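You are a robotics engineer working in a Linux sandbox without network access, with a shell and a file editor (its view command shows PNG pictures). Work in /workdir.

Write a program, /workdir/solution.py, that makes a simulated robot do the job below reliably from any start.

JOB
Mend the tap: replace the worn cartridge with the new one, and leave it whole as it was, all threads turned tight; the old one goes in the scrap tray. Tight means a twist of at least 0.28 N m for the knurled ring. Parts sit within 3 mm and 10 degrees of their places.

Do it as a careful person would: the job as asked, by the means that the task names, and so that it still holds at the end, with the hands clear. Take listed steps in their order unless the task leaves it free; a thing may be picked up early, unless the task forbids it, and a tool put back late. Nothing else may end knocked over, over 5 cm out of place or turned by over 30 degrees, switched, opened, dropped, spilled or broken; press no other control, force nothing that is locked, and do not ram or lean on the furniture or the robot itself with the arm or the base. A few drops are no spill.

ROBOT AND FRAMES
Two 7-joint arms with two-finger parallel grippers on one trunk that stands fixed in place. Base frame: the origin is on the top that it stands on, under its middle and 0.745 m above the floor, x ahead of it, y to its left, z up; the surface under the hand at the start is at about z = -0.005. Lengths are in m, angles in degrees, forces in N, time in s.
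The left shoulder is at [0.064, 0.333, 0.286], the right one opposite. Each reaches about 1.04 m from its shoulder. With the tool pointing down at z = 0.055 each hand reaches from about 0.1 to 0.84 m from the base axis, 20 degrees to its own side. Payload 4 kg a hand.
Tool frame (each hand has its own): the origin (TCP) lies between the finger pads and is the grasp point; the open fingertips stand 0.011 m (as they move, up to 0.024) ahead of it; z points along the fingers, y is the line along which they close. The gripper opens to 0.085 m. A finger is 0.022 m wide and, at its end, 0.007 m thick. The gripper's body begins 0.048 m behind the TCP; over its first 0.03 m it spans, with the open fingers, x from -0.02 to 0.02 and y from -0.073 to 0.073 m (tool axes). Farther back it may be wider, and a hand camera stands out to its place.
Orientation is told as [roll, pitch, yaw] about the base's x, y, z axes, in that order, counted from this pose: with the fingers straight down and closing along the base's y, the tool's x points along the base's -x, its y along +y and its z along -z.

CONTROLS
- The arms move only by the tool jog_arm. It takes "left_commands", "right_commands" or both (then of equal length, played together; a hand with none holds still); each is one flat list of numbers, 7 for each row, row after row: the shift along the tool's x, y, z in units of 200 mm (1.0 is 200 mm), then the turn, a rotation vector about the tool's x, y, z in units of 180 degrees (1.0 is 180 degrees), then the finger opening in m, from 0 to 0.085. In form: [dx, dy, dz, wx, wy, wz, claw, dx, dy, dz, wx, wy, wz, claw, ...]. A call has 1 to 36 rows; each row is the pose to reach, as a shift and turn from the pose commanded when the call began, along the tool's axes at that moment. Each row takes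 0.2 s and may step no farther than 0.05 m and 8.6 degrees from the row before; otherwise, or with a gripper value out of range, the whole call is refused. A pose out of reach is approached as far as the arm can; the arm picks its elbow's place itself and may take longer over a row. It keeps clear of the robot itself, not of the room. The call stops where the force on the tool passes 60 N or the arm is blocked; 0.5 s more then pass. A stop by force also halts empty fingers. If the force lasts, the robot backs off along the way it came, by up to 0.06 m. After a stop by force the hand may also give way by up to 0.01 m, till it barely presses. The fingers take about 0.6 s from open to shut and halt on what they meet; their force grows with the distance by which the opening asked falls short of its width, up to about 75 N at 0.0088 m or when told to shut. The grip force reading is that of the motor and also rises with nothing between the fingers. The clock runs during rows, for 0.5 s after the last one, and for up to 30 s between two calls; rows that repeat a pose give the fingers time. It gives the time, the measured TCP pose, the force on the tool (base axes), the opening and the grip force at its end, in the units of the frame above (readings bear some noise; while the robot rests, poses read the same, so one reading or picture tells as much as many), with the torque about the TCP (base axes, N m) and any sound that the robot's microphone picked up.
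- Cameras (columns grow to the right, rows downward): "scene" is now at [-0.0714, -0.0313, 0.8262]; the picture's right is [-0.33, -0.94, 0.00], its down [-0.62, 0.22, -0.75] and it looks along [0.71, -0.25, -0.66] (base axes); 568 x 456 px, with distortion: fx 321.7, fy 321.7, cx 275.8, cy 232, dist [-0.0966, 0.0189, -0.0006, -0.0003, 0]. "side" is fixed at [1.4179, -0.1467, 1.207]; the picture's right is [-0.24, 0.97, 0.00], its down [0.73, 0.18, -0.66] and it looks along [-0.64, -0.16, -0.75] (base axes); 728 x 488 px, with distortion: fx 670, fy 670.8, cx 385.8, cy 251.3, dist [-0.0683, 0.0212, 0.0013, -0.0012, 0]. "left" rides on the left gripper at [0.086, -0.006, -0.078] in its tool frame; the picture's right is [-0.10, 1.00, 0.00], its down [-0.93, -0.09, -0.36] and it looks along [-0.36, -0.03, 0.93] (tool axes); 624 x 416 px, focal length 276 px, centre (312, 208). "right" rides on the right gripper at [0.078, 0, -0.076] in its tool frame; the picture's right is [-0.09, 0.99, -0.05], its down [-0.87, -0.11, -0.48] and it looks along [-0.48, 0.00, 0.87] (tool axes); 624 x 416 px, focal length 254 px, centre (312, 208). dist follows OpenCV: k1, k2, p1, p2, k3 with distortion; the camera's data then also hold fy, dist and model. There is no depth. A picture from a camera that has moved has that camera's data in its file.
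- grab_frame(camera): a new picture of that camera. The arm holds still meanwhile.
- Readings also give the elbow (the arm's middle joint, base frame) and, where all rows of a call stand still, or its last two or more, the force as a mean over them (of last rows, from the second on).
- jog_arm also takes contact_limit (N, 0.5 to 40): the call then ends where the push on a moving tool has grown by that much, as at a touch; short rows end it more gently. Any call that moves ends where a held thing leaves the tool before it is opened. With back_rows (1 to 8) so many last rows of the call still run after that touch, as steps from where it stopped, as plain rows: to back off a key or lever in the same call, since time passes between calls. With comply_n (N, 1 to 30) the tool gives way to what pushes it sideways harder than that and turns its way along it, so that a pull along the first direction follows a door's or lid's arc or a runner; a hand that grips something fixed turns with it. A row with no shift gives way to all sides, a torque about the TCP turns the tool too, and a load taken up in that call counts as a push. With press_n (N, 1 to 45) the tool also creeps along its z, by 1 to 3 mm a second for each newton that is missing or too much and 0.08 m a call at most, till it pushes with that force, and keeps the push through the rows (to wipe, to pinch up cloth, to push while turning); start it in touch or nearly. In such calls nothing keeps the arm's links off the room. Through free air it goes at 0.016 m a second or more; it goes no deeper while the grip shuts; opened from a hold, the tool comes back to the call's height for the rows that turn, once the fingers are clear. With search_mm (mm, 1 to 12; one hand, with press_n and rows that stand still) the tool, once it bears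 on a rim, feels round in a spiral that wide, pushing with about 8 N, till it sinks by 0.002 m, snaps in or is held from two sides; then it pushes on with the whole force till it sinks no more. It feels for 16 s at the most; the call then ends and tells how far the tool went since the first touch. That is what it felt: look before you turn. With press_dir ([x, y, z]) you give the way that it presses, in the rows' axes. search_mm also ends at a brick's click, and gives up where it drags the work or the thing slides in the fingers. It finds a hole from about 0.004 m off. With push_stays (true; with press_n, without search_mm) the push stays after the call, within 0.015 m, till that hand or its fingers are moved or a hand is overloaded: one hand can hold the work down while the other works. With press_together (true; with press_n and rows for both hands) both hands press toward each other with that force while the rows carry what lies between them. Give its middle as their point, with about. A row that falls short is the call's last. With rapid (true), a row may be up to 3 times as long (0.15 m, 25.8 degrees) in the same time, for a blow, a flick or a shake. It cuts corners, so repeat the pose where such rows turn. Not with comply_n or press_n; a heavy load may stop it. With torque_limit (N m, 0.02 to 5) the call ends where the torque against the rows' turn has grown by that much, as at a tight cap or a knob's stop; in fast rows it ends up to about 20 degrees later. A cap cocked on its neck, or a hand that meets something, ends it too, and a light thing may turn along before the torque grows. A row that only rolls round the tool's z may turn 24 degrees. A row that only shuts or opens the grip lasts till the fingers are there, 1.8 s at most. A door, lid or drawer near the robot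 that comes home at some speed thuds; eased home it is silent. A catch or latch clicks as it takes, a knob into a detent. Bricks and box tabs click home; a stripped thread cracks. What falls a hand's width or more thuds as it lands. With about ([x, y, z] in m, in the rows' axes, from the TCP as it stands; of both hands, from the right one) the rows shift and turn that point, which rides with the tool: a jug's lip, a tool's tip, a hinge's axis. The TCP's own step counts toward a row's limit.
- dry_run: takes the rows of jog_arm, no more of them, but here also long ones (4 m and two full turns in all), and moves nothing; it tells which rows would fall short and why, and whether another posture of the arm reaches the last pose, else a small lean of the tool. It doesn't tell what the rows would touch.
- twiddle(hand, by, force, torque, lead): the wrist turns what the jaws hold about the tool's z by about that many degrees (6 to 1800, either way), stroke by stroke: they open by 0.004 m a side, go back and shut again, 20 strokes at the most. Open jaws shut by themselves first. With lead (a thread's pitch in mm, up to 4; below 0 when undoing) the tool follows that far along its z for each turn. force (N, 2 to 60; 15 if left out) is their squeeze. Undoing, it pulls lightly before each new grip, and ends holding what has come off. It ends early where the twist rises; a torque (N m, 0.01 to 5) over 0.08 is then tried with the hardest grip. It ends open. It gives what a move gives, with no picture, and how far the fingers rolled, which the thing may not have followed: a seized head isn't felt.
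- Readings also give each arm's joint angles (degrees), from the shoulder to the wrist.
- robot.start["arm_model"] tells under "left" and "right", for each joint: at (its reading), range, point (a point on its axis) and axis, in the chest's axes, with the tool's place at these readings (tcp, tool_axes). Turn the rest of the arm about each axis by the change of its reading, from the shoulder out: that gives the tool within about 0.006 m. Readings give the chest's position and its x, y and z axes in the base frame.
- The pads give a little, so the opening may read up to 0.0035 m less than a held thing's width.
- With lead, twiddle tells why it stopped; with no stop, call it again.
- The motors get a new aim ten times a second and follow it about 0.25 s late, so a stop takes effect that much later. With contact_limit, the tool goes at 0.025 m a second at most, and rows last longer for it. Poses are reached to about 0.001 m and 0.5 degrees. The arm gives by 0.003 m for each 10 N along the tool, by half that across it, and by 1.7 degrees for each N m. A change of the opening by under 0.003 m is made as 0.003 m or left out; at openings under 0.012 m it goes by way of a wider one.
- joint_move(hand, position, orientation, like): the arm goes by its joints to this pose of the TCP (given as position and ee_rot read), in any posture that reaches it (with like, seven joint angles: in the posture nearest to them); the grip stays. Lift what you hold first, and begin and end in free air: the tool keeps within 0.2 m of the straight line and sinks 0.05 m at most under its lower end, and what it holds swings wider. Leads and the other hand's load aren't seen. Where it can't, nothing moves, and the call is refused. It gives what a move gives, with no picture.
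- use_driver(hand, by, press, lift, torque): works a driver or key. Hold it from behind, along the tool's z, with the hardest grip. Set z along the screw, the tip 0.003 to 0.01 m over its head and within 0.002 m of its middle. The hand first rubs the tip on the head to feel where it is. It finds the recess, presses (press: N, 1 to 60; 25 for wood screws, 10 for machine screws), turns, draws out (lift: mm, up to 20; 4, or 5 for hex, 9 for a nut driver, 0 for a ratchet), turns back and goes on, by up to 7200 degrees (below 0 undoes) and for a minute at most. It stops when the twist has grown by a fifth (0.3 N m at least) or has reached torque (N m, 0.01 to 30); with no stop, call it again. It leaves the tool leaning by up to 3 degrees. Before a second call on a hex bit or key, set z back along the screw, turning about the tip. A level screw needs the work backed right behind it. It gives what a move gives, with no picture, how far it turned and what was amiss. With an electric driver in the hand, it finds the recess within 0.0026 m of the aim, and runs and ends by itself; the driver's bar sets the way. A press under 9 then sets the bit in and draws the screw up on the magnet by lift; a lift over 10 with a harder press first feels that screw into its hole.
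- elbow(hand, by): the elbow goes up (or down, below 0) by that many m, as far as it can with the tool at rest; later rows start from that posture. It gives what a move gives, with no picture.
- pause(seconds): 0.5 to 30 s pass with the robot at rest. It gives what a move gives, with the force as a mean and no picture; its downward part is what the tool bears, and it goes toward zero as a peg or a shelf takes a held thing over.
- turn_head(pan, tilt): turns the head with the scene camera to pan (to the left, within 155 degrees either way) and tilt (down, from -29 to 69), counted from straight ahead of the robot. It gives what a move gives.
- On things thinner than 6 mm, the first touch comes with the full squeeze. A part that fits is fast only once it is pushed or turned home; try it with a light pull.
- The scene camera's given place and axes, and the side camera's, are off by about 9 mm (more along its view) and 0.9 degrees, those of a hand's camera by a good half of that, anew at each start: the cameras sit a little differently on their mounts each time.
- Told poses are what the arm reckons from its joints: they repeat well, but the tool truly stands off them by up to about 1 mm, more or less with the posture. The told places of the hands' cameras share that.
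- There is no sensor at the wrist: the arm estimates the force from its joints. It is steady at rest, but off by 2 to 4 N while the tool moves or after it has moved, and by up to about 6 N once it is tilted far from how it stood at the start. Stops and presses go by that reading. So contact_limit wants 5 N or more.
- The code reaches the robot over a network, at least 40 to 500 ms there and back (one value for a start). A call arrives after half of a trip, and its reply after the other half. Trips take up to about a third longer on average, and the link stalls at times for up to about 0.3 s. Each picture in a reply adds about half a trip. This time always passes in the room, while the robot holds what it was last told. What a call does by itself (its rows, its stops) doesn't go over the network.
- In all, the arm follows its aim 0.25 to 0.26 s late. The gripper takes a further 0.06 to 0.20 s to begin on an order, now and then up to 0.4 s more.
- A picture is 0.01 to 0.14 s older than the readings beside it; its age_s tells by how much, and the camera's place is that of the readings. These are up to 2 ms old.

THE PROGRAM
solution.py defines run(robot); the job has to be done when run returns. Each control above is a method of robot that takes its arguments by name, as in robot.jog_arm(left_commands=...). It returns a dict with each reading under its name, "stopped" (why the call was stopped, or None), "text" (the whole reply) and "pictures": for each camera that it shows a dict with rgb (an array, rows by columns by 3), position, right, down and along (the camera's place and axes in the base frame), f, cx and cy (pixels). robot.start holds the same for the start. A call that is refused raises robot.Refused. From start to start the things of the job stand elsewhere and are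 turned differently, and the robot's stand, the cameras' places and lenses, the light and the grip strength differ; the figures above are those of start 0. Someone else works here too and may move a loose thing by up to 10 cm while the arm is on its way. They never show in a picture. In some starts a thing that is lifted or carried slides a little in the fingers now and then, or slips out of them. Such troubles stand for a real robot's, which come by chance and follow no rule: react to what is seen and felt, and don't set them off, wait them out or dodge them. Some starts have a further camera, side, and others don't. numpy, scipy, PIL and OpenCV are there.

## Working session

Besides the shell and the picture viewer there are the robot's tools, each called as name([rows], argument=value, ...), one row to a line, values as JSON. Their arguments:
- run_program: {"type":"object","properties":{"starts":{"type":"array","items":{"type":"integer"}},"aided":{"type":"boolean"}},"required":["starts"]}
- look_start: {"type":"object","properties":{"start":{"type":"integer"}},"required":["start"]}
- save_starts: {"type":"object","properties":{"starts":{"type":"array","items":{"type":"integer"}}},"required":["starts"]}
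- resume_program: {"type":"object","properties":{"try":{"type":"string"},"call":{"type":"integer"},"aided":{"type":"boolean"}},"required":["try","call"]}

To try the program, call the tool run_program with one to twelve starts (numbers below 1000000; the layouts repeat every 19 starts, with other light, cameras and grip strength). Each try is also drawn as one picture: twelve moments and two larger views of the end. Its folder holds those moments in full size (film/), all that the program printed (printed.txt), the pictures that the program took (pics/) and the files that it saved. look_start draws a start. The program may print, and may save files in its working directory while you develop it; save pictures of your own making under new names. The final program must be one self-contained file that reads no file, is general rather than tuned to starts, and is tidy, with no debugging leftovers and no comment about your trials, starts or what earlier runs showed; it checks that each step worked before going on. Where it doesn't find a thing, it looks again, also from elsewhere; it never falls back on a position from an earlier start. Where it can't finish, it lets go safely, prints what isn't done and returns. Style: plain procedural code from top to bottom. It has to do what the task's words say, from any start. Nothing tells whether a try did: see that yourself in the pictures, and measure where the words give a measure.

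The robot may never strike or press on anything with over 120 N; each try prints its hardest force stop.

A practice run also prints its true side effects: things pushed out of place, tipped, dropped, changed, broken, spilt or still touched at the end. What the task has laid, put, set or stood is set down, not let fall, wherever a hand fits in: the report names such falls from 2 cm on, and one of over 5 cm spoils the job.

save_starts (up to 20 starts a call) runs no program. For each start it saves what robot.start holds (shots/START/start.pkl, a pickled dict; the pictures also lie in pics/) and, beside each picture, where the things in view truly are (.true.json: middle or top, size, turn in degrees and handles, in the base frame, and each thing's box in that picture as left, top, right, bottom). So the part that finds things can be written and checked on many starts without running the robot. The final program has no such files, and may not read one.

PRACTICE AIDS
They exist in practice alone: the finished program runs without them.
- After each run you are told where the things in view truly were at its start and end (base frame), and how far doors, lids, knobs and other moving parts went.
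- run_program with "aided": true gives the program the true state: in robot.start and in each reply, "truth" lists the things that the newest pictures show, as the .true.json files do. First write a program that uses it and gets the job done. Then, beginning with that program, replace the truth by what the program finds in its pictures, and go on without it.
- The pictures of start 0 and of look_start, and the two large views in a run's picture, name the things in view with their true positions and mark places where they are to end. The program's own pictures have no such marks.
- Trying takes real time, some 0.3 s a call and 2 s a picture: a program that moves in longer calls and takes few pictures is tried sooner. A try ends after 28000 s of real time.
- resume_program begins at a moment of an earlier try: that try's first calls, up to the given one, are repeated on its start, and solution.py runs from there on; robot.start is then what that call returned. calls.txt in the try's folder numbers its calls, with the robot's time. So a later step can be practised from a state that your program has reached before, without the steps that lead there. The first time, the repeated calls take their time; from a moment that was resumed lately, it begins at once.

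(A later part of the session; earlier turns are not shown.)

```bash
cd /workdir && cat tmp/force.py; grep -n -E "tighten|screw_down|check_seat|hold_tap" runs/069_start267/log.txt | cut -c1-260 | head -70
```

```text
_stand=stand
def stand(arm,*a,**k):
    r=_stand(arm,*a,**k)
    if sys._getframe(1).f_code.co_name=='tighten':
        J=_D['job']; pl,fr=pose(arm)
        _log('lag %.2f gap %.0f'%(twist_between(fr,arm.aim[1])[2],1000*clearance(pl+hand_points(width(arm))@fr.T,SHUT,*pose(J.helper))))
    return r
_ta=turns_along
def turns_along(job):
    r=_ta(job); _log('turns_along',bool(r),job.tap.yaw); return r or _FORCE
_FORCE=True
_roll=roll
def roll(*a,**k):
    r=_roll(*a,**k)
    if 'torque_limit' in k and not _D.get('faked'): _D['faked']=1; return True
    return r
216:177 slide<swing<hold_tap_down t 355.2 [60.0 780.3 449.8] [0.1 0.0 -90.1] F [-0.9 -0.5 -0.8] T [0.02 -0.09 0.18] w 0.0   |q -89 20 3 55 -1 105 1 |new:773,-265,33/-171/0 knur:452,-550,7/-93/0 chro:611,-554,8/159/0 leve:506,-479,12/44/0 worn:602,-331,115/44/1
217:178 swing<hold_tap_down<draw_out t 357.6 [290.1 716.8 450.4] [0.1 -0.1 -120.7] F [-3.3 -0.7 -0.9] T [-0.08 -0.41 0.06] w 0.0   |q -60 20 -0 55 0 105 0 |new:773,-265,33/-171/0 knur:452,-550,7/-93/0 chro:611,-554,8/159/0 leve:506,-479,12/44/0 worn:602,-331,1
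218:179 swing<hold_tap_down<draw_out t 360.0 [455.7 544.2 449.4] [0.0 0.2 -151.6] F [-1.4 0.2 -0.5] T [-0.14 -0.13 0.09] w 0.0   |q -28 20 0 56 -0 104 0 |new:773,-265,33/-171/0 knur:452,-550,7/-93/0 chro:611,-554,8/159/0 leve:506,-479,12/44/0 worn:602,-331,115
219:180 swing<hold_tap_down<draw_out t 362.3 [509.8 311.5 450.4] [-0.1 -0.2 178.0] F [-1.2 0.4 -0.1] T [-0.15 -0.11 0.06] w 0.0   |q 2 20 -0 55 0 105 -0 |new:773,-265,33/-171/0 knur:452,-550,7/-93/0 chro:611,-554,8/159/0 leve:506,-479,12/44/0 worn:602,-331,115
220:181 move<hold_tap_down<draw_out t 366.7 [689.7 -186.8 384.8] [46.4 -33.4 -140.3] F [-1.6 -0.3 -2.0] T [-0.42 -0.06 0.15] w 0.0   |q 23 50 -7 38 -42 60 -69 |new:773,-265,33/-171/0 knur:452,-550,7/-93/0 chro:611,-554,8/159/0 leve:506,-479,12/44/0 worn:602,-3
221:182 move<hold_tap_down<draw_out t 367.9 [700.8 -214.0 379.3] [48.3 -38.0 -139.8] F [-2.7 -0.9 -1.5] T [-0.25 -0.08 0.35] w 0.0   |q 24 54 -8 34 -44 58 -71 |new:773,-265,33/-171/0 knur:452,-550,7/-93/0 chro:611,-554,8/159/0 leve:506,-479,12/44/0 worn:602,-3
222:183 hold_tap_down<draw_out<take_off t 369.0 [701.0 -213.5 380.4] [48.4 -38.0 -139.8] F [-2.8 -0.9 -1.5] T [-0.23 -0.07 0.36] w 0.0  {'left hand out of reach approached as far as the arm can': 'row 1'} |q 24 54 -8 35 -44 58 -71 |new:773,-265,33/-171/0 knur:
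223:184 move<hold_tap_down<draw_out t 371.7 [702.3 -213.6 122.6] [33.2 -37.8 -133.9] F [-2.4 -1.7 -2.3] T [-0.15 -0.22 0.29] w 0.0   |q 24 73 -8 33 -42 56 -64 |new:774,-265,33/-171/0 knur:452,-550,7/-93/0 chro:611,-554,8/159/0 leve:506,-479,12/44/0 worn:602,-3
224:185 hold_tap_down<draw_out<take_off t 372.8 [702.6 -213.1 121.7] [33.1 -37.8 -133.8] F [-2.6 -1.8 -2.0] T [-0.13 -0.22 0.32] w 0.0  {'left hand out of reach approached as far as the arm can': 'row 1'} |q 24 73 -8 33 -42 56 -64 |new:774,-265,33/-171/0 knur:
225:186 move<hold_tap_down<draw_out t 375.4 [637.3 -277.1 53.3] [26.6 -37.9 -131.7] F [-1.2 -0.1 -1.5] T [-0.36 0.04 0.23] w 0.0   |q 32 77 -7 34 -41 52 -68 |new:774,-265,33/-171/0 knur:452,-550,7/-93/0 chro:611,-554,8/159/0 leve:506,-479,12/44/0 worn:602,-331
228:189 slide<press<hold_tap_down t 380.0 [637.8 -277.2 52.5] [27.2 -38.2 -132.1] F [-5.9 5.0 10.8] T [-0.33 0.05 0.23] w 0.0   |q 31 77 -8 34 -42 52 -67 |new:774,-265,33/-171/0 knur:452,-550,7/-93/0 chro:611,-554,8/159/0 leve:506,-479,12/44/0 worn:602,-331,11
229:190 slide<press<hold_tap_down t 381.9 [638.3 -277.9 52.3] [27.5 -38.4 -132.4] F [-9.3 8.5 18.9] T [-0.3 0.12 0.19] w 0.0   |q 31 77 -8 34 -42 52 -67 |new:774,-265,33/-171/0 knur:452,-550,7/-93/0 chro:611,-554,8/159/0 leve:506,-479,12/44/0 worn:602,-331,115
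230:191 slide<press<hold_tap_down t 383.5 [638.5 -278.1 52.3] [27.9 -38.5 -132.7] F [-12.0 12.2 25.9] T [-0.3 0.17 0.16] w 0.0   |q 31 77 -8 34 -42 51 -67 |new:774,-265,33/-171/0 knur:452,-550,7/-93/0 chro:611,-554,8/159/0 leve:506,-480,12/44/0 worn:602,-331,1
231:192 slide<press<hold_tap_down t 384.9 [638.6 -278.1 52.2] [28.1 -38.6 -132.9] F [-13.8 13.0 29.7] T [-0.32 0.23 0.15] w 0.0   |q 31 77 -8 34 -42 51 -66 |new:774,-265,33/-171/0 knur:452,-550,7/-93/0 chro:611,-554,8/159/0 leve:506,-480,12/44/0 worn:602,-331,
232:193 slide<press<hold_tap_down t 386.1 [638.8 -278.2 52.2] [28.2 -38.7 -133.0] F [-15.4 14.6 32.9] T [-0.32 0.26 0.13] w 0.0   |q 31 77 -8 34 -42 51 -66 |new:774,-265,33/-171/0 knur:452,-550,7/-93/0 chro:611,-554,8/159/0 leve:506,-480,12/44/0 worn:602,-331,
233:194 slide<press<hold_tap_down t 387.1 [639.0 -278.6 52.3] [28.3 -38.7 -133.1] F [-15.9 15.1 34.1] T [-0.3 0.27 0.13] w 0.0   |q 31 78 -8 34 -42 51 -66 |new:774,-265,33/-171/0 knur:452,-550,7/-93/0 chro:611,-554,8/159/0 leve:506,-480,12/44/0 worn:602,-331,1
335:280 pic right look<follow_tap<check_seat
337:281 grip<sound<check_seat t 567.1 [601.7 -330.0 222.2] [0.0 0.0 134.3] F [0.0 -0.7 -3.2] T [0.26 -0.1 0.05] w 0.0   |q 3 35 5 73 -3 72 -43 |new:603,-332,110/44/0 knur:453,-551,7/-93/0 chro:611,-554,8/159/0 leve:507,-480,12/44/0 worn:716,-164,37/-166/0 mixe
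338:282 move<sound<check_seat t 568.5 [601.6 -329.9 185.5] [0.0 -0.1 134.3] F [-2.3 -0.3 -1.4] T [0.16 -0.38 0.27] w 0.0   |q 3 37 5 77 -3 66 -43 |new:603,-332,110/44/0 knur:453,-551,7/-93/0 chro:611,-554,8/159/0 leve:507,-480,12/44/0 worn:716,-164,37/-166/0 m
343:286 slide<check_seat<put_on t 574.6 [601.9 -330.1 197.9] [0.0 0.0 134.3] F [0.0 -0.4 -3.0] T [-0.1 0.01 -0.02] w 0.0   |q 3 36 5 76 -3 68 -43 |new:603,-332,110/44/0 knur:453,-551,7/-93/0 chro:611,-554,8/159/0 leve:507,-480,12/44/0 worn:716,-164,37/-166/0 m
380:315 roll<roll<screw_down t 633.0 [601.8 -331.1 131.5] [-0.1 -0.3 92.2] F [-4.3 -1.9 9.3] T [0.23 0.15 0.26] w 40.3   |q 19 44 35 82 -26 63 -67 |new:603,-332,110/44/1 knur:602,-331,117/-107/0 chro:611,-554,8/159/0 leve:507,-480,12/44/0 worn:716,-164,37/-166
382:317 grip<turn_back<screw_down t 635.7 [601.9 -330.0 131.7] [-0.1 -0.2 92.0] F [-0.1 -0.7 -0.1] T [0.07 -0.04 0.01] w 53.2   |q 19 44 35 82 -26 63 -68 |new:603,-332,110/44/1 knur:602,-331,117/-107/0 chro:611,-554,8/159/0 leve:507,-480,12/44/0 worn:716,-164,
384:319 move<turn_back<screw_down t 638.3 [602.1 -329.7 134.5] [0.2 -0.3 65.1] F [-1.3 -1.2 -2.2] T [0.22 -0.24 -0.09] w 53.2   |q 22 45 41 82 -31 65 -91 |new:603,-332,110/44/1 knur:602,-331,117/-107/0 chro:611,-554,8/159/0 leve:507,-480,12/44/0 worn:716,-164,
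385:320 grip<grip_ring<tighten t 639.5 [602.1 -329.8 134.4] [0.2 -0.3 65.1] F [-1.7 -0.6 -2.3] T [0.1 -0.28 -0.11] w 40.0   |q 22 45 41 82 -31 65 -91 |new:603,-332,110/44/1 knur:602,-331,117/-107/0 chro:611,-554,8/159/0 leve:507,-480,12/44/0 worn:716,-164,37/-
386:321 slide<press<tighten t 641.4 [602.1 -329.8 134.3] [0.2 -0.3 65.2] F [-6.4 -0.1 11.6] T [0.06 -0.13 -0.09] w 40.0   |q 22 45 41 82 -31 65 -91 |new:603,-332,110/44/1 knur:602,-331,117/-107/0 chro:611,-554,8/159/0 leve:507,-480,12/44/0 worn:716,-164,37/-16
387:322 slide<press<tighten t 642.6 [602.4 -329.2 131.6] [0.1 -0.2 65.2] F [-7.5 0.5 13.5] T [0.14 -0.23 0.02] w 39.5   |q 22 45 41 82 -31 64 -91 |new:603,-332,110/44/1 knur:602,-331,116/-110/0 chro:611,-554,8/159/0 leve:507,-480,12/44/0 worn:716,-164,37/-166/
388:323 slide<press<tighten t 644.0 [602.4 -329.2 131.6] [0.1 -0.2 65.2] F [-9.8 0.3 20.4] T [0.12 -0.06 0.01] w 39.5   |q 22 45 41 82 -31 64 -91 |new:603,-332,110/44/1 knur:602,-331,116/-110/0 chro:611,-554,8/159/0 leve:507,-480,12/44/0 worn:716,-164,37/-166/
392:325 slide<ease<tighten t 645.8 [602.4 -329.2 131.6] [0.1 -0.1 65.2] F [-2.5 -0.3 -1.7] T [0.17 -0.38 0.03] w 39.5   |q 22 45 41 82 -31 64 -91 |new:603,-332,110/44/1 knur:602,-331,117/-111/0 chro:611,-554,8/159/0 leve:507,-480,12/44/0 worn:716,-164,37/-166/
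393:326 slide<swing<hold_tap_down t 647.1 [59.8 780.5 449.9] [-0.1 0.0 -90.1] F [-1.5 0.1 -1.4] T [-0.03 -0.18 0.08] w 0.0   |q -88 20 4 55 -1 104 1 |new:603,-332,110/44/1 knur:602,-331,117/-111/0 chro:611,-554,8/159/0 leve:507,-480,12/44/0 worn:716,-164,37/-1
394:327 swing<hold_tap_down<tighten t 649.4 [290.7 716.6 450.0] [0.0 0.0 -120.7] F [-2.6 -0.2 -0.2] T [-0.13 -0.3 0.17] w 0.0   |q -61 20 -2 55 1 105 -0 |new:603,-332,110/44/1 knur:602,-331,117/-111/0 chro:611,-554,8/159/0 leve:507,-480,12/44/0 worn:716,-164,3
395:328 swing<hold_tap_down<tighten t 651.8 [455.3 544.3 449.8] [-0.1 0.2 -151.4] F [-1.9 0.1 -1.2] T [-0.06 -0.17 0.11] w 0.0   |q -28 20 1 56 -0 104 0 |new:603,-332,110/44/1 knur:602,-331,117/-111/0 chro:611,-554,8/159/0 leve:507,-480,12/44/0 worn:716,-164,3
396:329 swing<hold_tap_down<tighten t 654.3 [510.0 312.1 450.0] [0.1 -0.2 178.0] F [-2.3 -0.5 -1.6] T [0.0 -0.27 0.1] w 0.0   |q 2 20 -0 55 0 105 -0 |new:603,-332,110/44/1 knur:602,-331,117/-111/0 chro:611,-554,8/159/0 leve:507,-480,12/44/0 worn:716,-164,37/-1
397:330 move<hold_tap_down<tighten t 658.8 [690.5 -187.6 382.7] [38.0 -43.2 -127.3] F [-1.2 -2.0 -2.7] T [-0.24 -0.04 0.31] w 0.0   |q 23 51 -6 38 -44 61 -82 |new:603,-332,110/44/1 knur:602,-331,117/-111/0 chro:611,-554,8/159/0 leve:507,-480,12/44/0 worn:716,-
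398:331 move<hold_tap_down<tighten t 659.8 [703.0 -214.6 383.1] [37.7 -47.8 -124.2] F [-0.4 -2.1 -0.9] T [-0.17 0.11 0.05] w 0.0   |q 25 54 -6 33 -45 59 -87 |new:603,-332,110/44/1 knur:602,-331,117/-111/0 chro:611,-554,8/159/0 leve:507,-480,12/44/0 worn:716,-1
399:332 hold_tap_down<tighten<screw_down t 660.9 [703.1 -214.7 381.0] [37.6 -47.8 -124.2] F [-0.1 -2.4 -2.0] T [-0.21 0.16 0.1] w 0.0  {'left hand out of reach approached as far as the arm can': 'row 1'} |q 24 54 -6 33 -45 59 -87 |new:603,-332,110/44/1 knur:60
400:333 move<hold_tap_down<tighten t 663.9 [703.8 -214.9 122.1] [22.2 -45.2 -116.7] F [-1.5 -0.2 -2.3] T [-0.36 -0.04 0.14] w 0.0   |q 24 73 -7 33 -44 56 -78 |new:603,-332,110/44/1 knur:602,-331,117/-111/0 chro:611,-554,8/159/0 leve:507,-480,12/44/0 worn:716,-
401:334 hold_tap_down<tighten<screw_down t 665.0 [703.8 -215.0 121.4] [22.2 -45.2 -116.7] F [-1.6 -0.3 -1.9] T [-0.29 -0.07 0.16] w 0.0  {'left hand out of reach approached as far as the arm can': 'row 1'} |q 24 73 -7 34 -44 56 -78 |new:603,-332,110/44/1 knur:
402:335 move<hold_tap_down<tighten t 667.6 [638.9 -277.3 53.3] [14.3 -43.1 -112.8] F [-2.1 -0.8 -1.5] T [-0.06 -0.19 0.31] w 0.0   |q 32 77 -5 33 -43 53 -84 |new:603,-332,110/44/1 knur:602,-331,117/-111/0 chro:611,-554,8/159/0 leve:507,-480,12/44/0 worn:716,-1
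405:338 slide<press<hold_tap_down t 672.2 [638.9 -277.5 52.8] [14.7 -43.4 -113.1] F [-7.0 4.3 11.8] T [0.0 0.04 0.25] w 0.0   |q 32 77 -6 34 -43 52 -83 |new:603,-332,110/44/1 knur:602,-331,117/-111/0 chro:611,-554,8/159/0 leve:507,-480,12/44/0 worn:716,-164,37
406:339 slide<press<hold_tap_down t 674.0 [639.4 -278.0 52.6] [14.9 -43.8 -113.5] F [-10.8 8.8 20.8] T [-0.01 0.16 0.18] w 0.0   |q 32 77 -6 33 -43 52 -82 |new:603,-332,110/44/1 knur:602,-331,117/-111/0 chro:611,-554,8/159/0 leve:507,-480,12/44/0 worn:716,-164
407:340 slide<press<hold_tap_down t 675.6 [639.7 -278.2 52.5] [15.2 -44.0 -113.7] F [-12.4 9.8 26.0] T [-0.03 0.19 0.21] w 0.0   |q 32 78 -6 34 -44 52 -82 |new:603,-332,110/44/1 knur:602,-331,117/-111/0 chro:611,-554,8/159/0 leve:507,-480,12/44/0 worn:716,-164
408:341 slide<press<hold_tap_down t 677.0 [639.8 -278.2 52.5] [15.3 -44.1 -113.8] F [-14.9 12.5 30.7] T [0.01 0.25 0.2] w 0.0   |q 32 78 -6 34 -44 52 -82 |new:603,-332,110/44/1 knur:602,-331,117/-111/0 chro:611,-554,8/159/0 leve:507,-480,12/44/0 worn:716,-164,
409:342 slide<press<hold_tap_down t 678.2 [639.8 -278.2 52.5] [15.3 -44.2 -113.9] F [-15.7 13.6 32.8] T [0.0 0.29 0.16] w 0.0   |q 32 78 -6 34 -44 52 -82 |new:603,-332,110/44/1 knur:602,-331,117/-111/0 chro:611,-554,8/159/0 leve:507,-480,12/44/0 worn:716,-164,
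410:343 slide<press<hold_tap_down t 679.2 [639.9 -278.2 52.5] [15.3 -44.2 -113.9] F [-16.2 14.3 33.7] T [0.0 0.3 0.15] w 0.0   |q 32 78 -6 33 -44 52 -82 |new:603,-332,110/44/1 knur:602,-331,117/-111/0 chro:611,-554,8/159/0 leve:507,-480,12/44/0 worn:716,-164,3
411:344 slide<press<hold_tap_down t 680.2 [639.9 -278.3 52.5] [15.3 -44.3 -113.9] F [-16.7 14.8 34.8] T [0.01 0.32 0.14] w 0.0   |q 32 78 -6 33 -44 52 -82 |new:603,-332,110/44/1 knur:602,-331,117/-111/0 chro:611,-554,8/159/0 leve:507,-480,12/44/0 worn:716,-164
412:345 slide<press<tighten t 682.0 [602.5 -329.2 131.6] [0.1 -0.1 65.3] F [-6.6 -0.2 12.1] T [0.1 -0.16 0.04] w 39.5   |q 22 45 41 82 -31 64 -91 |new:603,-332,110/44/1 knur:602,-331,117/-111/0 chro:611,-554,8/159/0 leve:507,-480,12/44/0 worn:716,-164,37/-166/
413:346 slide<press<tighten t 683.2 [602.5 -329.3 131.6] [0.1 -0.1 65.2] F [-9.1 0.0 18.7] T [0.12 -0.08 -0.01] w 39.5   |q 22 45 41 82 -31 64 -91 |new:603,-332,110/44/1 knur:602,-331,117/-111/0 chro:611,-554,8/159/0 leve:507,-480,12/44/0 worn:716,-164,37/-166
414:347 slide<press<tighten t 684.2 [602.5 -329.3 131.6] [0.1 -0.1 65.2] F [-9.4 1.1 22.6] T [0.18 0.15 0.11] w 39.5   |q 22 45 41 82 -31 65 -91 |new:603,-332,110/44/1 knur:602,-331,116/-111/0 chro:611,-554,8/159/0 leve:507,-480,12/44/0 worn:716,-164,37/-166/0
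415:348 roll<roll<tighten t 685.4 [602.8 -329.1 131.6] [0.0 -0.2 61.1] F [-6.8 0.3 22.2] T [0.1 0.32 0.55] w 39.5   |q 22 46 42 82 -32 65 -95 |new:604,-332,110/44/1 knur:603,-331,116/-116/0 chro:611,-554,8/159/0 leve:507,-480,12/44/0 worn:716,-164,37/-166/0 mi
416:349 tighten<screw_down<put_on t 686.4 [602.9 -329.2 131.6] [0.1 -0.2 61.1] F [-8.1 0.7 23.1] T [-0.04 0.1 0.54] w 39.5   |q 22 46 42 82 -32 65 -95 |new:604,-332,110/44/1 knur:603,-331,116/-116/0 chro:611,-554,8/159/0 leve:507,-480,12/44/0 worn:716,-164,37/
418:350 tighten<screw_down<put_on t 687.4 [602.9 -329.3 131.6] [0.1 -0.2 61.1] F [-7.4 0.6 22.3] T [-0.06 0.04 0.5] w 39.5   |q 22 46 42 82 -32 65 -95 |new:604,-332,110/44/1 knur:603,-331,116/-116/0 chro:611,-554,8/159/0 leve:507,-480,12/44/0 worn:716,-164,37/
420:351 slide<ease<screw_down t 688.8 [602.9 -329.4 131.6] [0.1 -0.2 60.9] F [2.3 -0.4 0.0] T [0.03 -0.19 0.42] w 39.2   |q 22 46 42 82 -32 65 -95 |new:604,-333,110/44/1 knur:603,-331,116/-117/0 chro:611,-554,8/159/0 leve:507,-480,12/44/0 worn:716,-164,37/-166
421:352 release_tap<screw_down<put_on t 689.8 [640.5 -278.6 52.4] [15.5 -44.3 -114.0] F [-15.7 13.5 34.3] T [0.01 0.3 0.14] w 0.0   |q 32 78 -6 33 -44 52 -82 |new:604,-333,110/44/1 knur:603,-331,116/-117/0 chro:611,-554,8/159/0 leve:507,-480,12/44/0 worn:716,-
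423:354 move<release_tap<screw_down t 693.0 [638.3 -277.0 52.7] [14.3 -43.1 -112.7] F [-1.4 -0.2 0.3] T [0.1 -0.11 0.14] w 0.0   |q 32 77 -5 34 -43 53 -83 |new:604,-333,110/44/1 knur:603,-331,116/-117/0 chro:611,-554,8/159/0 leve:507,-480,12/44/0 worn:716,-164
424:355 move<release_tap<screw_down t 694.6 [702.1 -215.5 121.2] [21.4 -45.0 -116.0] F [-1.1 -1.3 -2.7] T [-0.14 -0.02 0.17] w 0.0   |q 25 73 -7 33 -44 56 -79 |new:604,-333,110/44/1 knur:603,-331,116/-117/0 chro:611,-554,8/159/0 leve:507,-480,12/44/0 worn:716,
425:356 move<release_tap<screw_down t 697.2 [701.8 -215.4 378.9] [37.3 -47.6 -123.9] F [-2.1 -1.7 -1.9] T [-0.1 -0.08 0.35] w 0.0   |q 24 54 -7 33 -43 59 -88 |new:604,-333,110/44/1 knur:603,-331,116/-117/0 chro:611,-554,8/159/0 leve:507,-480,12/44/0 worn:716,-
426:357 move<release_tap<screw_down t 702.4 [519.5 283.5 446.3] [1.6 -2.7 -106.9] F [-2.6 -0.6 -2.5] T [-0.08 -0.36 0.11] w 0.0   |q 9 21 9 55 -6 103 -75 |new:604,-333,110/44/1 knur:603,-331,116/-117/0 chro:611,-554,8/159/0 leve:507,-480,12/44/0 worn:716,-164,
427:358 move<release_tap<screw_down t 703.6 [509.7 311.1 449.6] [0.3 0.0 -106.9] F [-1.2 -1.0 -0.6] T [0.23 -0.23 0.18] w 0.0   |q 8 20 10 56 -4 104 -73 |new:604,-333,110/44/1 knur:603,-331,116/-117/0 chro:611,-554,8/159/0 leve:507,-480,12/44/0 worn:716,-164,3
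429:360 swing<release_tap<screw_down t 710.0 [456.0 544.3 450.1] [0.1 0.1 -151.7] F [-1.6 -0.5 -0.3] T [0.11 -0.16 0.14] w 0.0   |q -28 20 1 55 -1 104 1 |new:604,-333,110/44/1 knur:603,-331,116/-117/0 chro:611,-554,8/159/0 leve:507,-480,12/44/0 worn:716,-164,3
430:361 swing<release_tap<screw_down t 712.3 [290.4 716.6 450.2] [0.2 -0.2 -120.9] F [-2.1 -0.8 -1.8] T [0.08 -0.3 0.15] w 0.0   |q -59 20 0 55 -0 105 0 |new:604,-333,110/44/1 knur:603,-331,116/-117/0 chro:611,-554,8/159/0 leve:507,-480,12/44/0 worn:716,-164,3
431:362 swing<release_tap<screw_down t 714.8 [59.3 780.2 450.4] [0.1 -0.1 -90.0] F [-1.5 -0.7 -0.9] T [0.14 -0.19 0.08] w 0.0   |q -89 20 3 55 -1 105 1 |new:604,-333,110/44/1 knur:603,-331,116/-117/0 chro:611,-554,8/159/0 leve:507,-480,12/44/0 worn:716,-164,37
437:368 pic right look<follow_tap<check_seat
439:369 grip<sound<check_seat t 724.5 [602.5 -330.5 221.7] [0.0 0.1 134.5] F [-0.1 -0.7 -1.6] T [-0.07 0.08 0.13] w 28.3   |q 14 36 26 74 -15 73 -34 |new:604,-333,110/44/1 knur:603,-331,116/-118/0 chro:611,-554,8/159/0 leve:507,-480,12/44/0 worn:716,-164,37/-1
440:370 move<sound<check_seat t 725.9 [602.4 -330.8 162.4] [0.0 0.1 134.5] F [0.9 -0.5 -1.6] T [0.09 0.19 0.09] w 28.3   |q 14 40 26 79 -18 65 -32 |new:604,-333,110/44/1 knur:603,-331,116/-118/0 chro:611,-554,8/159/0 leve:507,-480,12/44/0 worn:716,-164,37/-166
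445:374 slide<check_seat<put_on t 731.7 [602.3 -330.2 178.1] [0.0 0.1 134.6] F [1.2 -0.2 -3.6] T [0.06 0.13 -0.15] w 28.3   |q 14 39 26 78 -17 67 -32 |new:604,-333,110/44/1 knur:603,-331,116/-118/0 chro:611,-554,8/159/0 leve:507,-480,12/44/0 worn:716,-164,37/-
524:442 roll<roll<screw_down t 860.9 [602.2 -330.7 131.6] [-0.1 0.2 92.1] F [-4.5 -1.3 10.0] T [0.13 -0.28 0.08] w 40.3   |q 24 46 44 82 -33 65 -62 |new:604,-332,110/44/0 knur:603,-331,116/106/0 chro:611,-554,8/159/0 leve:507,-480,12/44/0 worn:716,-164,37/-166
526:444 grip<turn_back<screw_down t 863.3 [602.1 -330.6 131.5] [-0.1 0.2 92.1] F [-1.2 -1.2 -0.3] T [0.08 -0.36 0.04] w 53.2   |q 24 46 44 82 -33 65 -62 |new:604,-332,110/44/0 knur:603,-331,117/106/0 chro:611,-554,8/159/0 leve:507,-480,12/44/0 worn:716,-164,37
528:446 move<turn_back<screw_down t 868.3 [601.7 -330.8 134.9] [0.1 0.1 -92.2] F [-2.8 -0.1 -3.2] T [-0.01 -0.35 -0.07] w 53.2   |q -1 40 -1 81 0 59 88 |new:604,-332,110/44/0 knur:603,-331,117/106/0 chro:611,-554,8/159/0 leve:507,-480,12/44/0 worn:716,-164,37/
529:447 grip<grip_ring<screw_down t 870.2 [602.1 -330.9 135.2] [0.2 0.1 -92.2] F [-3.3 0.2 -3.9] T [-0.11 -0.47 -0.02] w 40.3   |q -1 40 -1 81 0 59 88 |new:604,-332,110/44/0 knur:603,-331,117/106/0 chro:611,-554,8/159/0 leve:507,-480,12/44/0 worn:716,-164,37/-
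530:448 slide<press<screw_down t 871.7 [602.1 -330.9 135.2] [0.2 0.1 -92.2] F [-6.2 0.2 4.4] T [-0.1 -0.35 -0.02] w 40.3   |q -1 40 -1 81 0 59 88 |new:604,-332,110/44/0 knur:603,-331,116/106/0 chro:611,-554,8/159/0 leve:507,-480,12/44/0 worn:716,-164,37/-166/0
```

run_program(starts=[284,285,286,287,288,289,290,291,292,293,294,295], aided=false)

```text
start 284: the program ran to its end; ended at 868 s after 533 calls; force stops 0; side effects: none; picture: runs/070_start284/film.png
truly, at the start (base frame, m): new cartridge middle [0.375, 0.466, 0.038], turned -108.0 degrees; chrome dome middle [0.412, 0.294, 0.121], turned 148.0 degrees; tap lever middle [0.428, 0.319, 0.147], turned 148.0 degrees; scrap tray top [0.246, 0.51, 0.008], turned 30.0 degrees; tap leaflet middle [0.312, 0.065, 0.139], turned 139.0 degrees; mixer tap middle [0.429, 0.321, 0.058], turned 148.0 degrees; scrap tray middle [0.246, 0.51, 0.016], turned 30.0 degrees; tap repair board middle [0.454, 0.332, 0.001], turned 137.0 degrees
truly, at the end (base frame, m): new cartridge middle [0.413, 0.295, 0.112], turned 147.0 degrees; chrome dome middle [0.412, 0.294, 0.121], turned 147.0 degrees; tap lever middle [0.429, 0.319, 0.147], turned 147.0 degrees; worn cartridge middle [0.245, 0.507, 0.042], turned 66.0 degrees; scrap tray top [0.247, 0.511, 0.008], turned 30.0 degrees; scrap tray middle [0.247, 0.511, 0.016], turned 30.0 degrees; mixer tap middle [0.43, 0.321, 0.058], turned 147.0 degrees; tap repair board middle [0.455, 0.333, 0.001], turned 137.0 degrees
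The tap is mended, and the worn cartridge is in the tray.

start 285: the program ran to its end; ended at 1097 s after 651 calls; force stops 0; side effects: none; picture: runs/070_start285/film.png
truly, at the start (base frame, m): new cartridge middle [0.828, -0.392, 0.038], turned -100.0 degrees; chrome dome middle [0.607, -0.399, 0.127], turned 46.0 degrees; tap lever middle [0.63, -0.421, 0.154], turned 46.0 degrees; scrap tray top [0.767, -0.267, 0.006], turned 38.0 degrees; tap leaflet middle [0.436, -0.155, 0.131], turned 56.0 degrees
truly, at the end (base frame, m): new cartridge middle [0.609, -0.4, 0.117], turned 46.0 degrees; chrome dome middle [0.608, -0.399, 0.127], turned -44.0 degrees; tap lever middle [0.631, -0.421, 0.154], turned 46.0 degrees; worn cartridge middle [0.767, -0.266, 0.042], turned -176.0 degrees; scrap tray top [0.767, -0.268, 0.006], turned 38.0 degrees; scrap tray middle [0.767, -0.268, 0.013], turned 38.0 degrees; mixer tap middle [0.633, -0.423, 0.06], turned 46.0 degrees; tap repair board middle [0.635, -0.439, -0.001], turned 51.0 degrees; tap leaflet middle [0.435, -0.155, 0.131], turned 56.0 degrees
Trying to put the dome on: the dome slipped.
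Trying to put the dome on: the dome slipped.
The tap is mended, and the worn cartridge is in the tray.

start 286: the program ran to its end; ended at 748 s after 376 calls; force stops 0; side effects: mixer was pushed out of place; picture: runs/070_start286/film.png
truly, at the start (base frame, m): new cartridge middle [0.773, -0.265, 0.033], turned -171.0 degrees; chrome dome middle [0.601, -0.33, 0.12], turned 44.0 degrees; tap lever middle [0.623, -0.353, 0.146], turned 44.0 degrees; scrap tray top [0.715, -0.166, 0.002], turned -43.0 degrees; tap leaflet middle [0.366, -0.099, 0.13], turned 39.0 degrees; mixer tap middle [0.625, -0.354, 0.054], turned 44.0 degrees
truly, at the end (base frame, m): new cartridge middle [0.833, -0.233, 0.033], turned -174.0 degrees; knurled ring middle [0.445, -0.418, 0.007], turned -71.0 degrees; chrome dome middle [0.419, -0.509, 0.008], turned 152.0 degrees; tap lever middle [0.542, -0.516, 0.012], turned 44.0 degrees; worn cartridge middle [0.688, -0.193, 0.138], turned 172.0 degrees; scrap tray top [0.714, -0.161, 0.002], turned -40.0 degrees; tap repair board middle [0.62, -0.369, -0.005], turned 56.0 degrees; mixer tap middle [0.692, -0.162, 0.073], turned 169.0 degrees; scrap tray middle [0.714, -0.161, 0.009], turned -40.0 degrees; tap leaflet middle [0.366, -0.099, 0.13], turned 39.0 degrees
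Trying to take the lever off: the lever slipped.
Trying to put the worn cartridge in the tray: the arm was stopped in row 18 (right hand): the arm was blocked; the commanded pose is now the measured one.
Trying to put the worn cartridge in the tray: the tray is not to be found.
Trying to put the worn cartridge in the tray: the tray is not to be found.
Trying to put the worn cartridge in the tray: the tray is not to be found.
Trying to put the worn cartridge in the tray: the tray is not to be found.
Trying to put the worn cartridge in the tray: the tray is not to be found.
Not done: put the worn cartridge in the tray; put the new cartridge in; screw the ring tight; put the dome on; put the lever on; leave the tap whole; leave the worn cartridge in the tray.

start 287: the program ran to its end; ended at 903 s after 520 calls; force stops 0; side effects: none; picture: runs/070_start287/film.png
truly, at the start (base frame, m): new cartridge middle [0.576, 0.22, 0.039], turned 103.0 degrees; chrome dome middle [0.423, -0.022, 0.123], turned 100.0 degrees; tap lever middle [0.453, -0.016, 0.148], turned 100.0 degrees; scrap tray top [0.356, 0.231, 0.009], turned 79.0 degrees; mixer tap middle [0.456, -0.016, 0.059], turned 100.0 degrees; scrap tray middle [0.356, 0.231, 0.016], turned 79.0 degrees; tap repair board middle [0.455, -0.016, 0.002], turned 90.0 degrees; tap leaflet middle [0.154, 0.057, 0.121], turned 91.0 degrees
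truly, at the end (base frame, m): new cartridge middle [0.425, -0.02, 0.113], turned 99.0 degrees; chrome dome middle [0.423, -0.02, 0.123], turned 99.0 degrees; tap lever middle [0.453, -0.015, 0.148], turned 99.0 degrees; worn cartridge middle [0.356, 0.231, 0.043], turned -8.0 degrees; scrap tray top [0.357, 0.231, 0.009], turned 79.0 degrees; scrap tray middle [0.357, 0.231, 0.016], turned 79.0 degrees; tap leaflet middle [0.154, 0.057, 0.121], turned 91.0 degrees; mixer tap middle [0.456, -0.015, 0.059], turned 100.0 degrees; tap repair board middle [0.456, -0.016, 0.002], turned 91.0 degrees
The tap is mended, and the worn cartridge is in the tray.

start 288: the program ran to its end; ended at 837 s after 485 calls; force stops 0; side effects: none; picture: runs/070_start288/film.png
truly, at the start (base frame, m): new cartridge middle [0.658, -0.179, 0.038], turned 135.0 degrees; chrome dome middle [0.405, -0.3, 0.125], turned 41.0 degrees; tap lever middle [0.425, -0.324, 0.151], turned 41.0 degrees; scrap tray top [0.556, -0.153, 0.007], turned 35.0 degrees; tap leaflet middle [0.303, -0.08, 0.128], turned 34.0 degrees; mixer tap middle [0.427, -0.326, 0.059], turned 41.0 degrees; tap repair board middle [0.415, -0.35, 0.0], turned 37.0 degrees
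truly, at the end (base frame, m): new cartridge middle [0.408, -0.304, 0.115], turned 40.0 degrees; chrome dome middle [0.407, -0.303, 0.125], turned 40.0 degrees; tap lever middle [0.427, -0.326, 0.151], turned 41.0 degrees; worn cartridge middle [0.557, -0.152, 0.042], turned -169.0 degrees; scrap tray top [0.557, -0.154, 0.007], turned 35.0 degrees; scrap tray middle [0.557, -0.154, 0.014], turned 35.0 degrees; tap leaflet middle [0.303, -0.08, 0.128], turned 34.0 degrees; mixer tap middle [0.429, -0.328, 0.059], turned 40.0 degrees; tap repair board middle [0.418, -0.352, 0.0], turned 37.0 degrees
The tap is mended, and the worn cartridge is in the tray.

start 289: the program ran to its end; ended at 823 s after 462 calls; force stops 0; side effects: none; picture: runs/070_start289/film.png
truly, at the start (base frame, m): new cartridge middle [0.748, -0.273, 0.037], turned 46.0 degrees; chrome dome middle [0.561, -0.305, 0.122], turned 45.0 degrees; tap lever middle [0.583, -0.327, 0.148], turned 45.0 degrees; scrap tray top [0.748, -0.139, 0.007], turned 62.0 degrees; tap leaflet middle [0.348, -0.044, 0.138], turned 61.0 degrees; mixer tap middle [0.584, -0.329, 0.057], turned 45.0 degrees; tap repair board middle [0.565, -0.347, -0.001], turned 48.0 degrees
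truly, at the end (base frame, m): new cartridge middle [0.564, -0.307, 0.112], turned 44.0 degrees; chrome dome middle [0.563, -0.306, 0.122], turned 44.0 degrees; tap lever middle [0.585, -0.328, 0.148], turned 45.0 degrees; worn cartridge middle [0.75, -0.138, 0.041], turned -165.0 degrees; scrap tray top [0.749, -0.14, 0.007], turned 62.0 degrees; scrap tray middle [0.749, -0.14, 0.014], turned 62.0 degrees; mixer tap middle [0.586, -0.33, 0.057], turned 44.0 degrees; tap repair board middle [0.567, -0.348, -0.001], turned 48.0 degrees; tap leaflet middle [0.348, -0.044, 0.138], turned 61.0 degrees
The tap is mended, and the worn cartridge is in the tray.

start 290: the program ran to its end; ended at 980 s after 462 calls; force stops 0; side effects: none; picture: runs/070_start290/film.png
truly, at the start (base frame, m): new cartridge middle [0.603, 0.009, 0.032], turned 114.0 degrees; chrome dome middle [0.506, -0.113, 0.121], turned 78.0 degrees; tap lever middle [0.537, -0.12, 0.147], turned 78.0 degrees; scrap tray top [0.515, 0.108, 0.0], turned -75.0 degrees; mixer tap middle [0.54, -0.121, 0.054], turned 78.0 degrees; tap leaflet middle [0.232, 0.046, 0.127], turned 68.0 degrees; tap repair board middle [0.547, -0.139, -0.007], turned 76.0 degrees; scrap tray middle [0.515, 0.108, 0.007], turned -75.0 degrees
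truly, at the end (base frame, m): new cartridge middle [0.509, -0.114, 0.11], turned 79.0 degrees; chrome dome middle [0.507, -0.113, 0.121], turned 77.0 degrees; tap lever middle [0.538, -0.12, 0.147], turned 79.0 degrees; worn cartridge middle [0.514, 0.11, 0.036], turned -139.0 degrees; scrap tray top [0.515, 0.108, 0.0], turned -75.0 degrees; scrap tray middle [0.515, 0.108, 0.007], turned -75.0 degrees; tap leaflet middle [0.232, 0.046, 0.127], turned 68.0 degrees; mixer tap middle [0.541, -0.121, 0.054], turned 78.0 degrees; tap repair board middle [0.547, -0.139, -0.007], turned 76.0 degrees
The tap is mended, and the worn cartridge is in the tray.

start 291: the program ran to its end; ended at 1013 s after 592 calls; force stops 0; side effects: none; picture: runs/070_start291/film.png
truly, at the start (base frame, m): new cartridge middle [0.664, -0.264, 0.041], turned 91.0 degrees; chrome dome middle [0.414, -0.356, 0.132], turned 45.0 degrees; tap lever middle [0.438, -0.379, 0.16], turned 45.0 degrees; scrap tray top [0.589, -0.134, 0.008], turned 139.0 degrees; mixer tap middle [0.439, -0.381, 0.063], turned 45.0 degrees; tap repair board middle [0.453, -0.366, 0.0], turned 44.0 degrees; tap leaflet middle [0.258, -0.067, 0.125], turned 62.0 degrees
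truly, at the end (base frame, m): new cartridge middle [0.42, -0.347, 0.122], turned 35.0 degrees; chrome dome middle [0.419, -0.346, 0.132], turned 32.0 degrees; tap lever middle [0.436, -0.374, 0.16], turned 32.0 degrees; worn cartridge middle [0.592, -0.133, 0.045], turned -159.0 degrees; scrap tray top [0.59, -0.136, 0.008], turned 139.0 degrees; scrap tray middle [0.59, -0.136, 0.015], turned 139.0 degrees; mixer tap middle [0.438, -0.376, 0.063], turned 32.0 degrees; tap repair board middle [0.455, -0.368, 0.0], turned 44.0 degrees; tap leaflet middle [0.258, -0.067, 0.125], turned 62.0 degrees
The tap is mended, and the worn cartridge is in the tray.

start 292: the program ran to its end; ended at 806 s after 469 calls; force stops 0; side effects: none; picture: runs/070_start292/film.png
truly, at the start (base frame, m): new cartridge middle [0.417, 0.47, 0.041], turned 71.0 degrees; chrome dome middle [0.405, 0.245, 0.125], turned 123.0 degrees; tap lever middle [0.43, 0.261, 0.15], turned 123.0 degrees; scrap tray top [0.223, 0.402, 0.01], turned -120.0 degrees; tap leaflet middle [0.264, 0.022, 0.128], turned 130.0 degrees; mixer tap middle [0.432, 0.263, 0.061], turned 123.0 degrees; tap repair board middle [0.463, 0.262, 0.003], turned 132.0 degrees; scrap tray middle [0.223, 0.402, 0.017], turned -120.0 degrees
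truly, at the end (base frame, m): new cartridge middle [0.407, 0.246, 0.115], turned 124.0 degrees; chrome dome middle [0.405, 0.245, 0.125], turned 123.0 degrees; tap lever middle [0.431, 0.262, 0.15], turned 124.0 degrees; worn cartridge middle [0.219, 0.4, 0.044], turned 24.0 degrees; scrap tray top [0.223, 0.402, 0.01], turned -120.0 degrees; scrap tray middle [0.223, 0.402, 0.017], turned -120.0 degrees; mixer tap middle [0.433, 0.263, 0.061], turned 123.0 degrees; tap repair board middle [0.464, 0.262, 0.003], turned 132.0 degrees
The tap is mended, and the worn cartridge is in the tray.

start 293: the program ran to its end; ended at 874 s after 440 calls; force stops 0; side effects: none; picture: runs/070_start293/film.png
truly, at the start (base frame, m): new cartridge middle [0.68, 0.117, 0.042], turned 131.0 degrees; chrome dome middle [0.446, -0.078, 0.13], turned 80.0 degrees; tap lever middle [0.478, -0.083, 0.156], turned 80.0 degrees; scrap tray top [0.538, 0.115, 0.01], turned -120.0 degrees; tap leaflet middle [0.193, 0.039, 0.131], turned 83.0 degrees; mixer tap middle [0.48, -0.083, 0.063], turned 80.0 degrees; tap repair board middle [0.508, -0.079, 0.003], turned 79.0 degrees; scrap tray middle [0.538, 0.115, 0.017], turned -120.0 degrees
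truly, at the end (base frame, m): new cartridge middle [0.449, -0.079, 0.12], turned 81.0 degrees; chrome dome middle [0.447, -0.079, 0.13], turned 81.0 degrees; tap lever middle [0.479, -0.084, 0.156], turned 80.0 degrees; worn cartridge middle [0.536, 0.117, 0.046], turned -136.0 degrees; scrap tray top [0.538, 0.116, 0.01], turned -120.0 degrees; scrap tray middle [0.538, 0.116, 0.017], turned -120.0 degrees; mixer tap middle [0.481, -0.084, 0.063], turned 80.0 degrees; tap repair board middle [0.509, -0.079, 0.003], turned 79.0 degrees; tap leaflet middle [0.193, 0.039, 0.131], turned 83.0 degrees
The tap is mended, and the worn cartridge is in the tray.

start 294: the program ran to its end; ended at 760 s after 457 calls; force stops 0; side effects: none; picture: runs/070_start294/film.png
truly, at the start (base frame, m): new cartridge middle [0.621, -0.219, 0.035], turned 168.0 degrees; chrome dome middle [0.423, -0.25, 0.124], turned 41.0 degrees; tap lever middle [0.444, -0.274, 0.15], turned 41.0 degrees; scrap tray top [0.539, -0.024, 0.003], turned -149.0 degrees; scrap tray middle [0.539, -0.024, 0.01], turned -149.0 degrees; mixer tap middle [0.445, -0.276, 0.056], turned 41.0 degrees; tap leaflet middle [0.205, -0.072, 0.124], turned 62.0 degrees; tap repair board middle [0.459, -0.292, -0.004], turned 52.0 degrees
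truly, at the end (base frame, m): new cartridge middle [0.424, -0.251, 0.113], turned 42.0 degrees; chrome dome middle [0.423, -0.25, 0.124], turned 41.0 degrees; tap lever middle [0.444, -0.274, 0.15], turned 41.0 degrees; worn cartridge middle [0.539, -0.022, 0.039], turned -163.0 degrees; scrap tray top [0.54, -0.024, 0.003], turned -149.0 degrees; scrap tray middle [0.54, -0.024, 0.01], turned -149.0 degrees; mixer tap middle [0.446, -0.276, 0.056], turned 41.0 degrees; tap leaflet middle [0.205, -0.072, 0.124], turned 62.0 degrees; tap repair board middle [0.46, -0.292, -0.004], turned 52.0 degrees
The tap is mended, and the worn cartridge is in the tray.

start 295: the program ran to its end; ended at 946 s after 529 calls; force stops 0; side effects: none; picture: runs/070_start295/film.png
truly, at the start (base frame, m): new cartridge middle [0.713, 0.048, 0.035], turned -65.0 degrees; chrome dome middle [0.497, -0.096, 0.121], turned 70.0 degrees; tap lever middle [0.526, -0.106, 0.147], turned 70.0 degrees; scrap tray top [0.597, 0.095, 0.004], turned -83.0 degrees; mixer tap middle [0.529, -0.107, 0.056], turned 70.0 degrees; tap leaflet middle [0.231, -0.022, 0.117], turned 79.0 degrees; tap repair board middle [0.553, -0.134, -0.003], turned 76.0 degrees
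truly, at the end (base frame, m): new cartridge middle [0.496, -0.095, 0.111], turned 69.0 degrees; chrome dome middle [0.495, -0.094, 0.121], turned 69.0 degrees; tap lever middle [0.524, -0.105, 0.147], turned 69.0 degrees; worn cartridge middle [0.597, 0.097, 0.039], turned -146.0 degrees; scrap tray top [0.598, 0.094, 0.004], turned -83.0 degrees; scrap tray middle [0.598, 0.094, 0.011], turned -83.0 degrees; mixer tap middle [0.527, -0.106, 0.056], turned 70.0 degrees; tap repair board middle [0.554, -0.134, -0.003], turned 76.0 degrees; tap leaflet middle [0.231, -0.022, 0.117], turned 79.0 degrees
Trying to unscrew the ring: the ring slipped.
The tap is mended, and the worn cartridge is in the tray.
```

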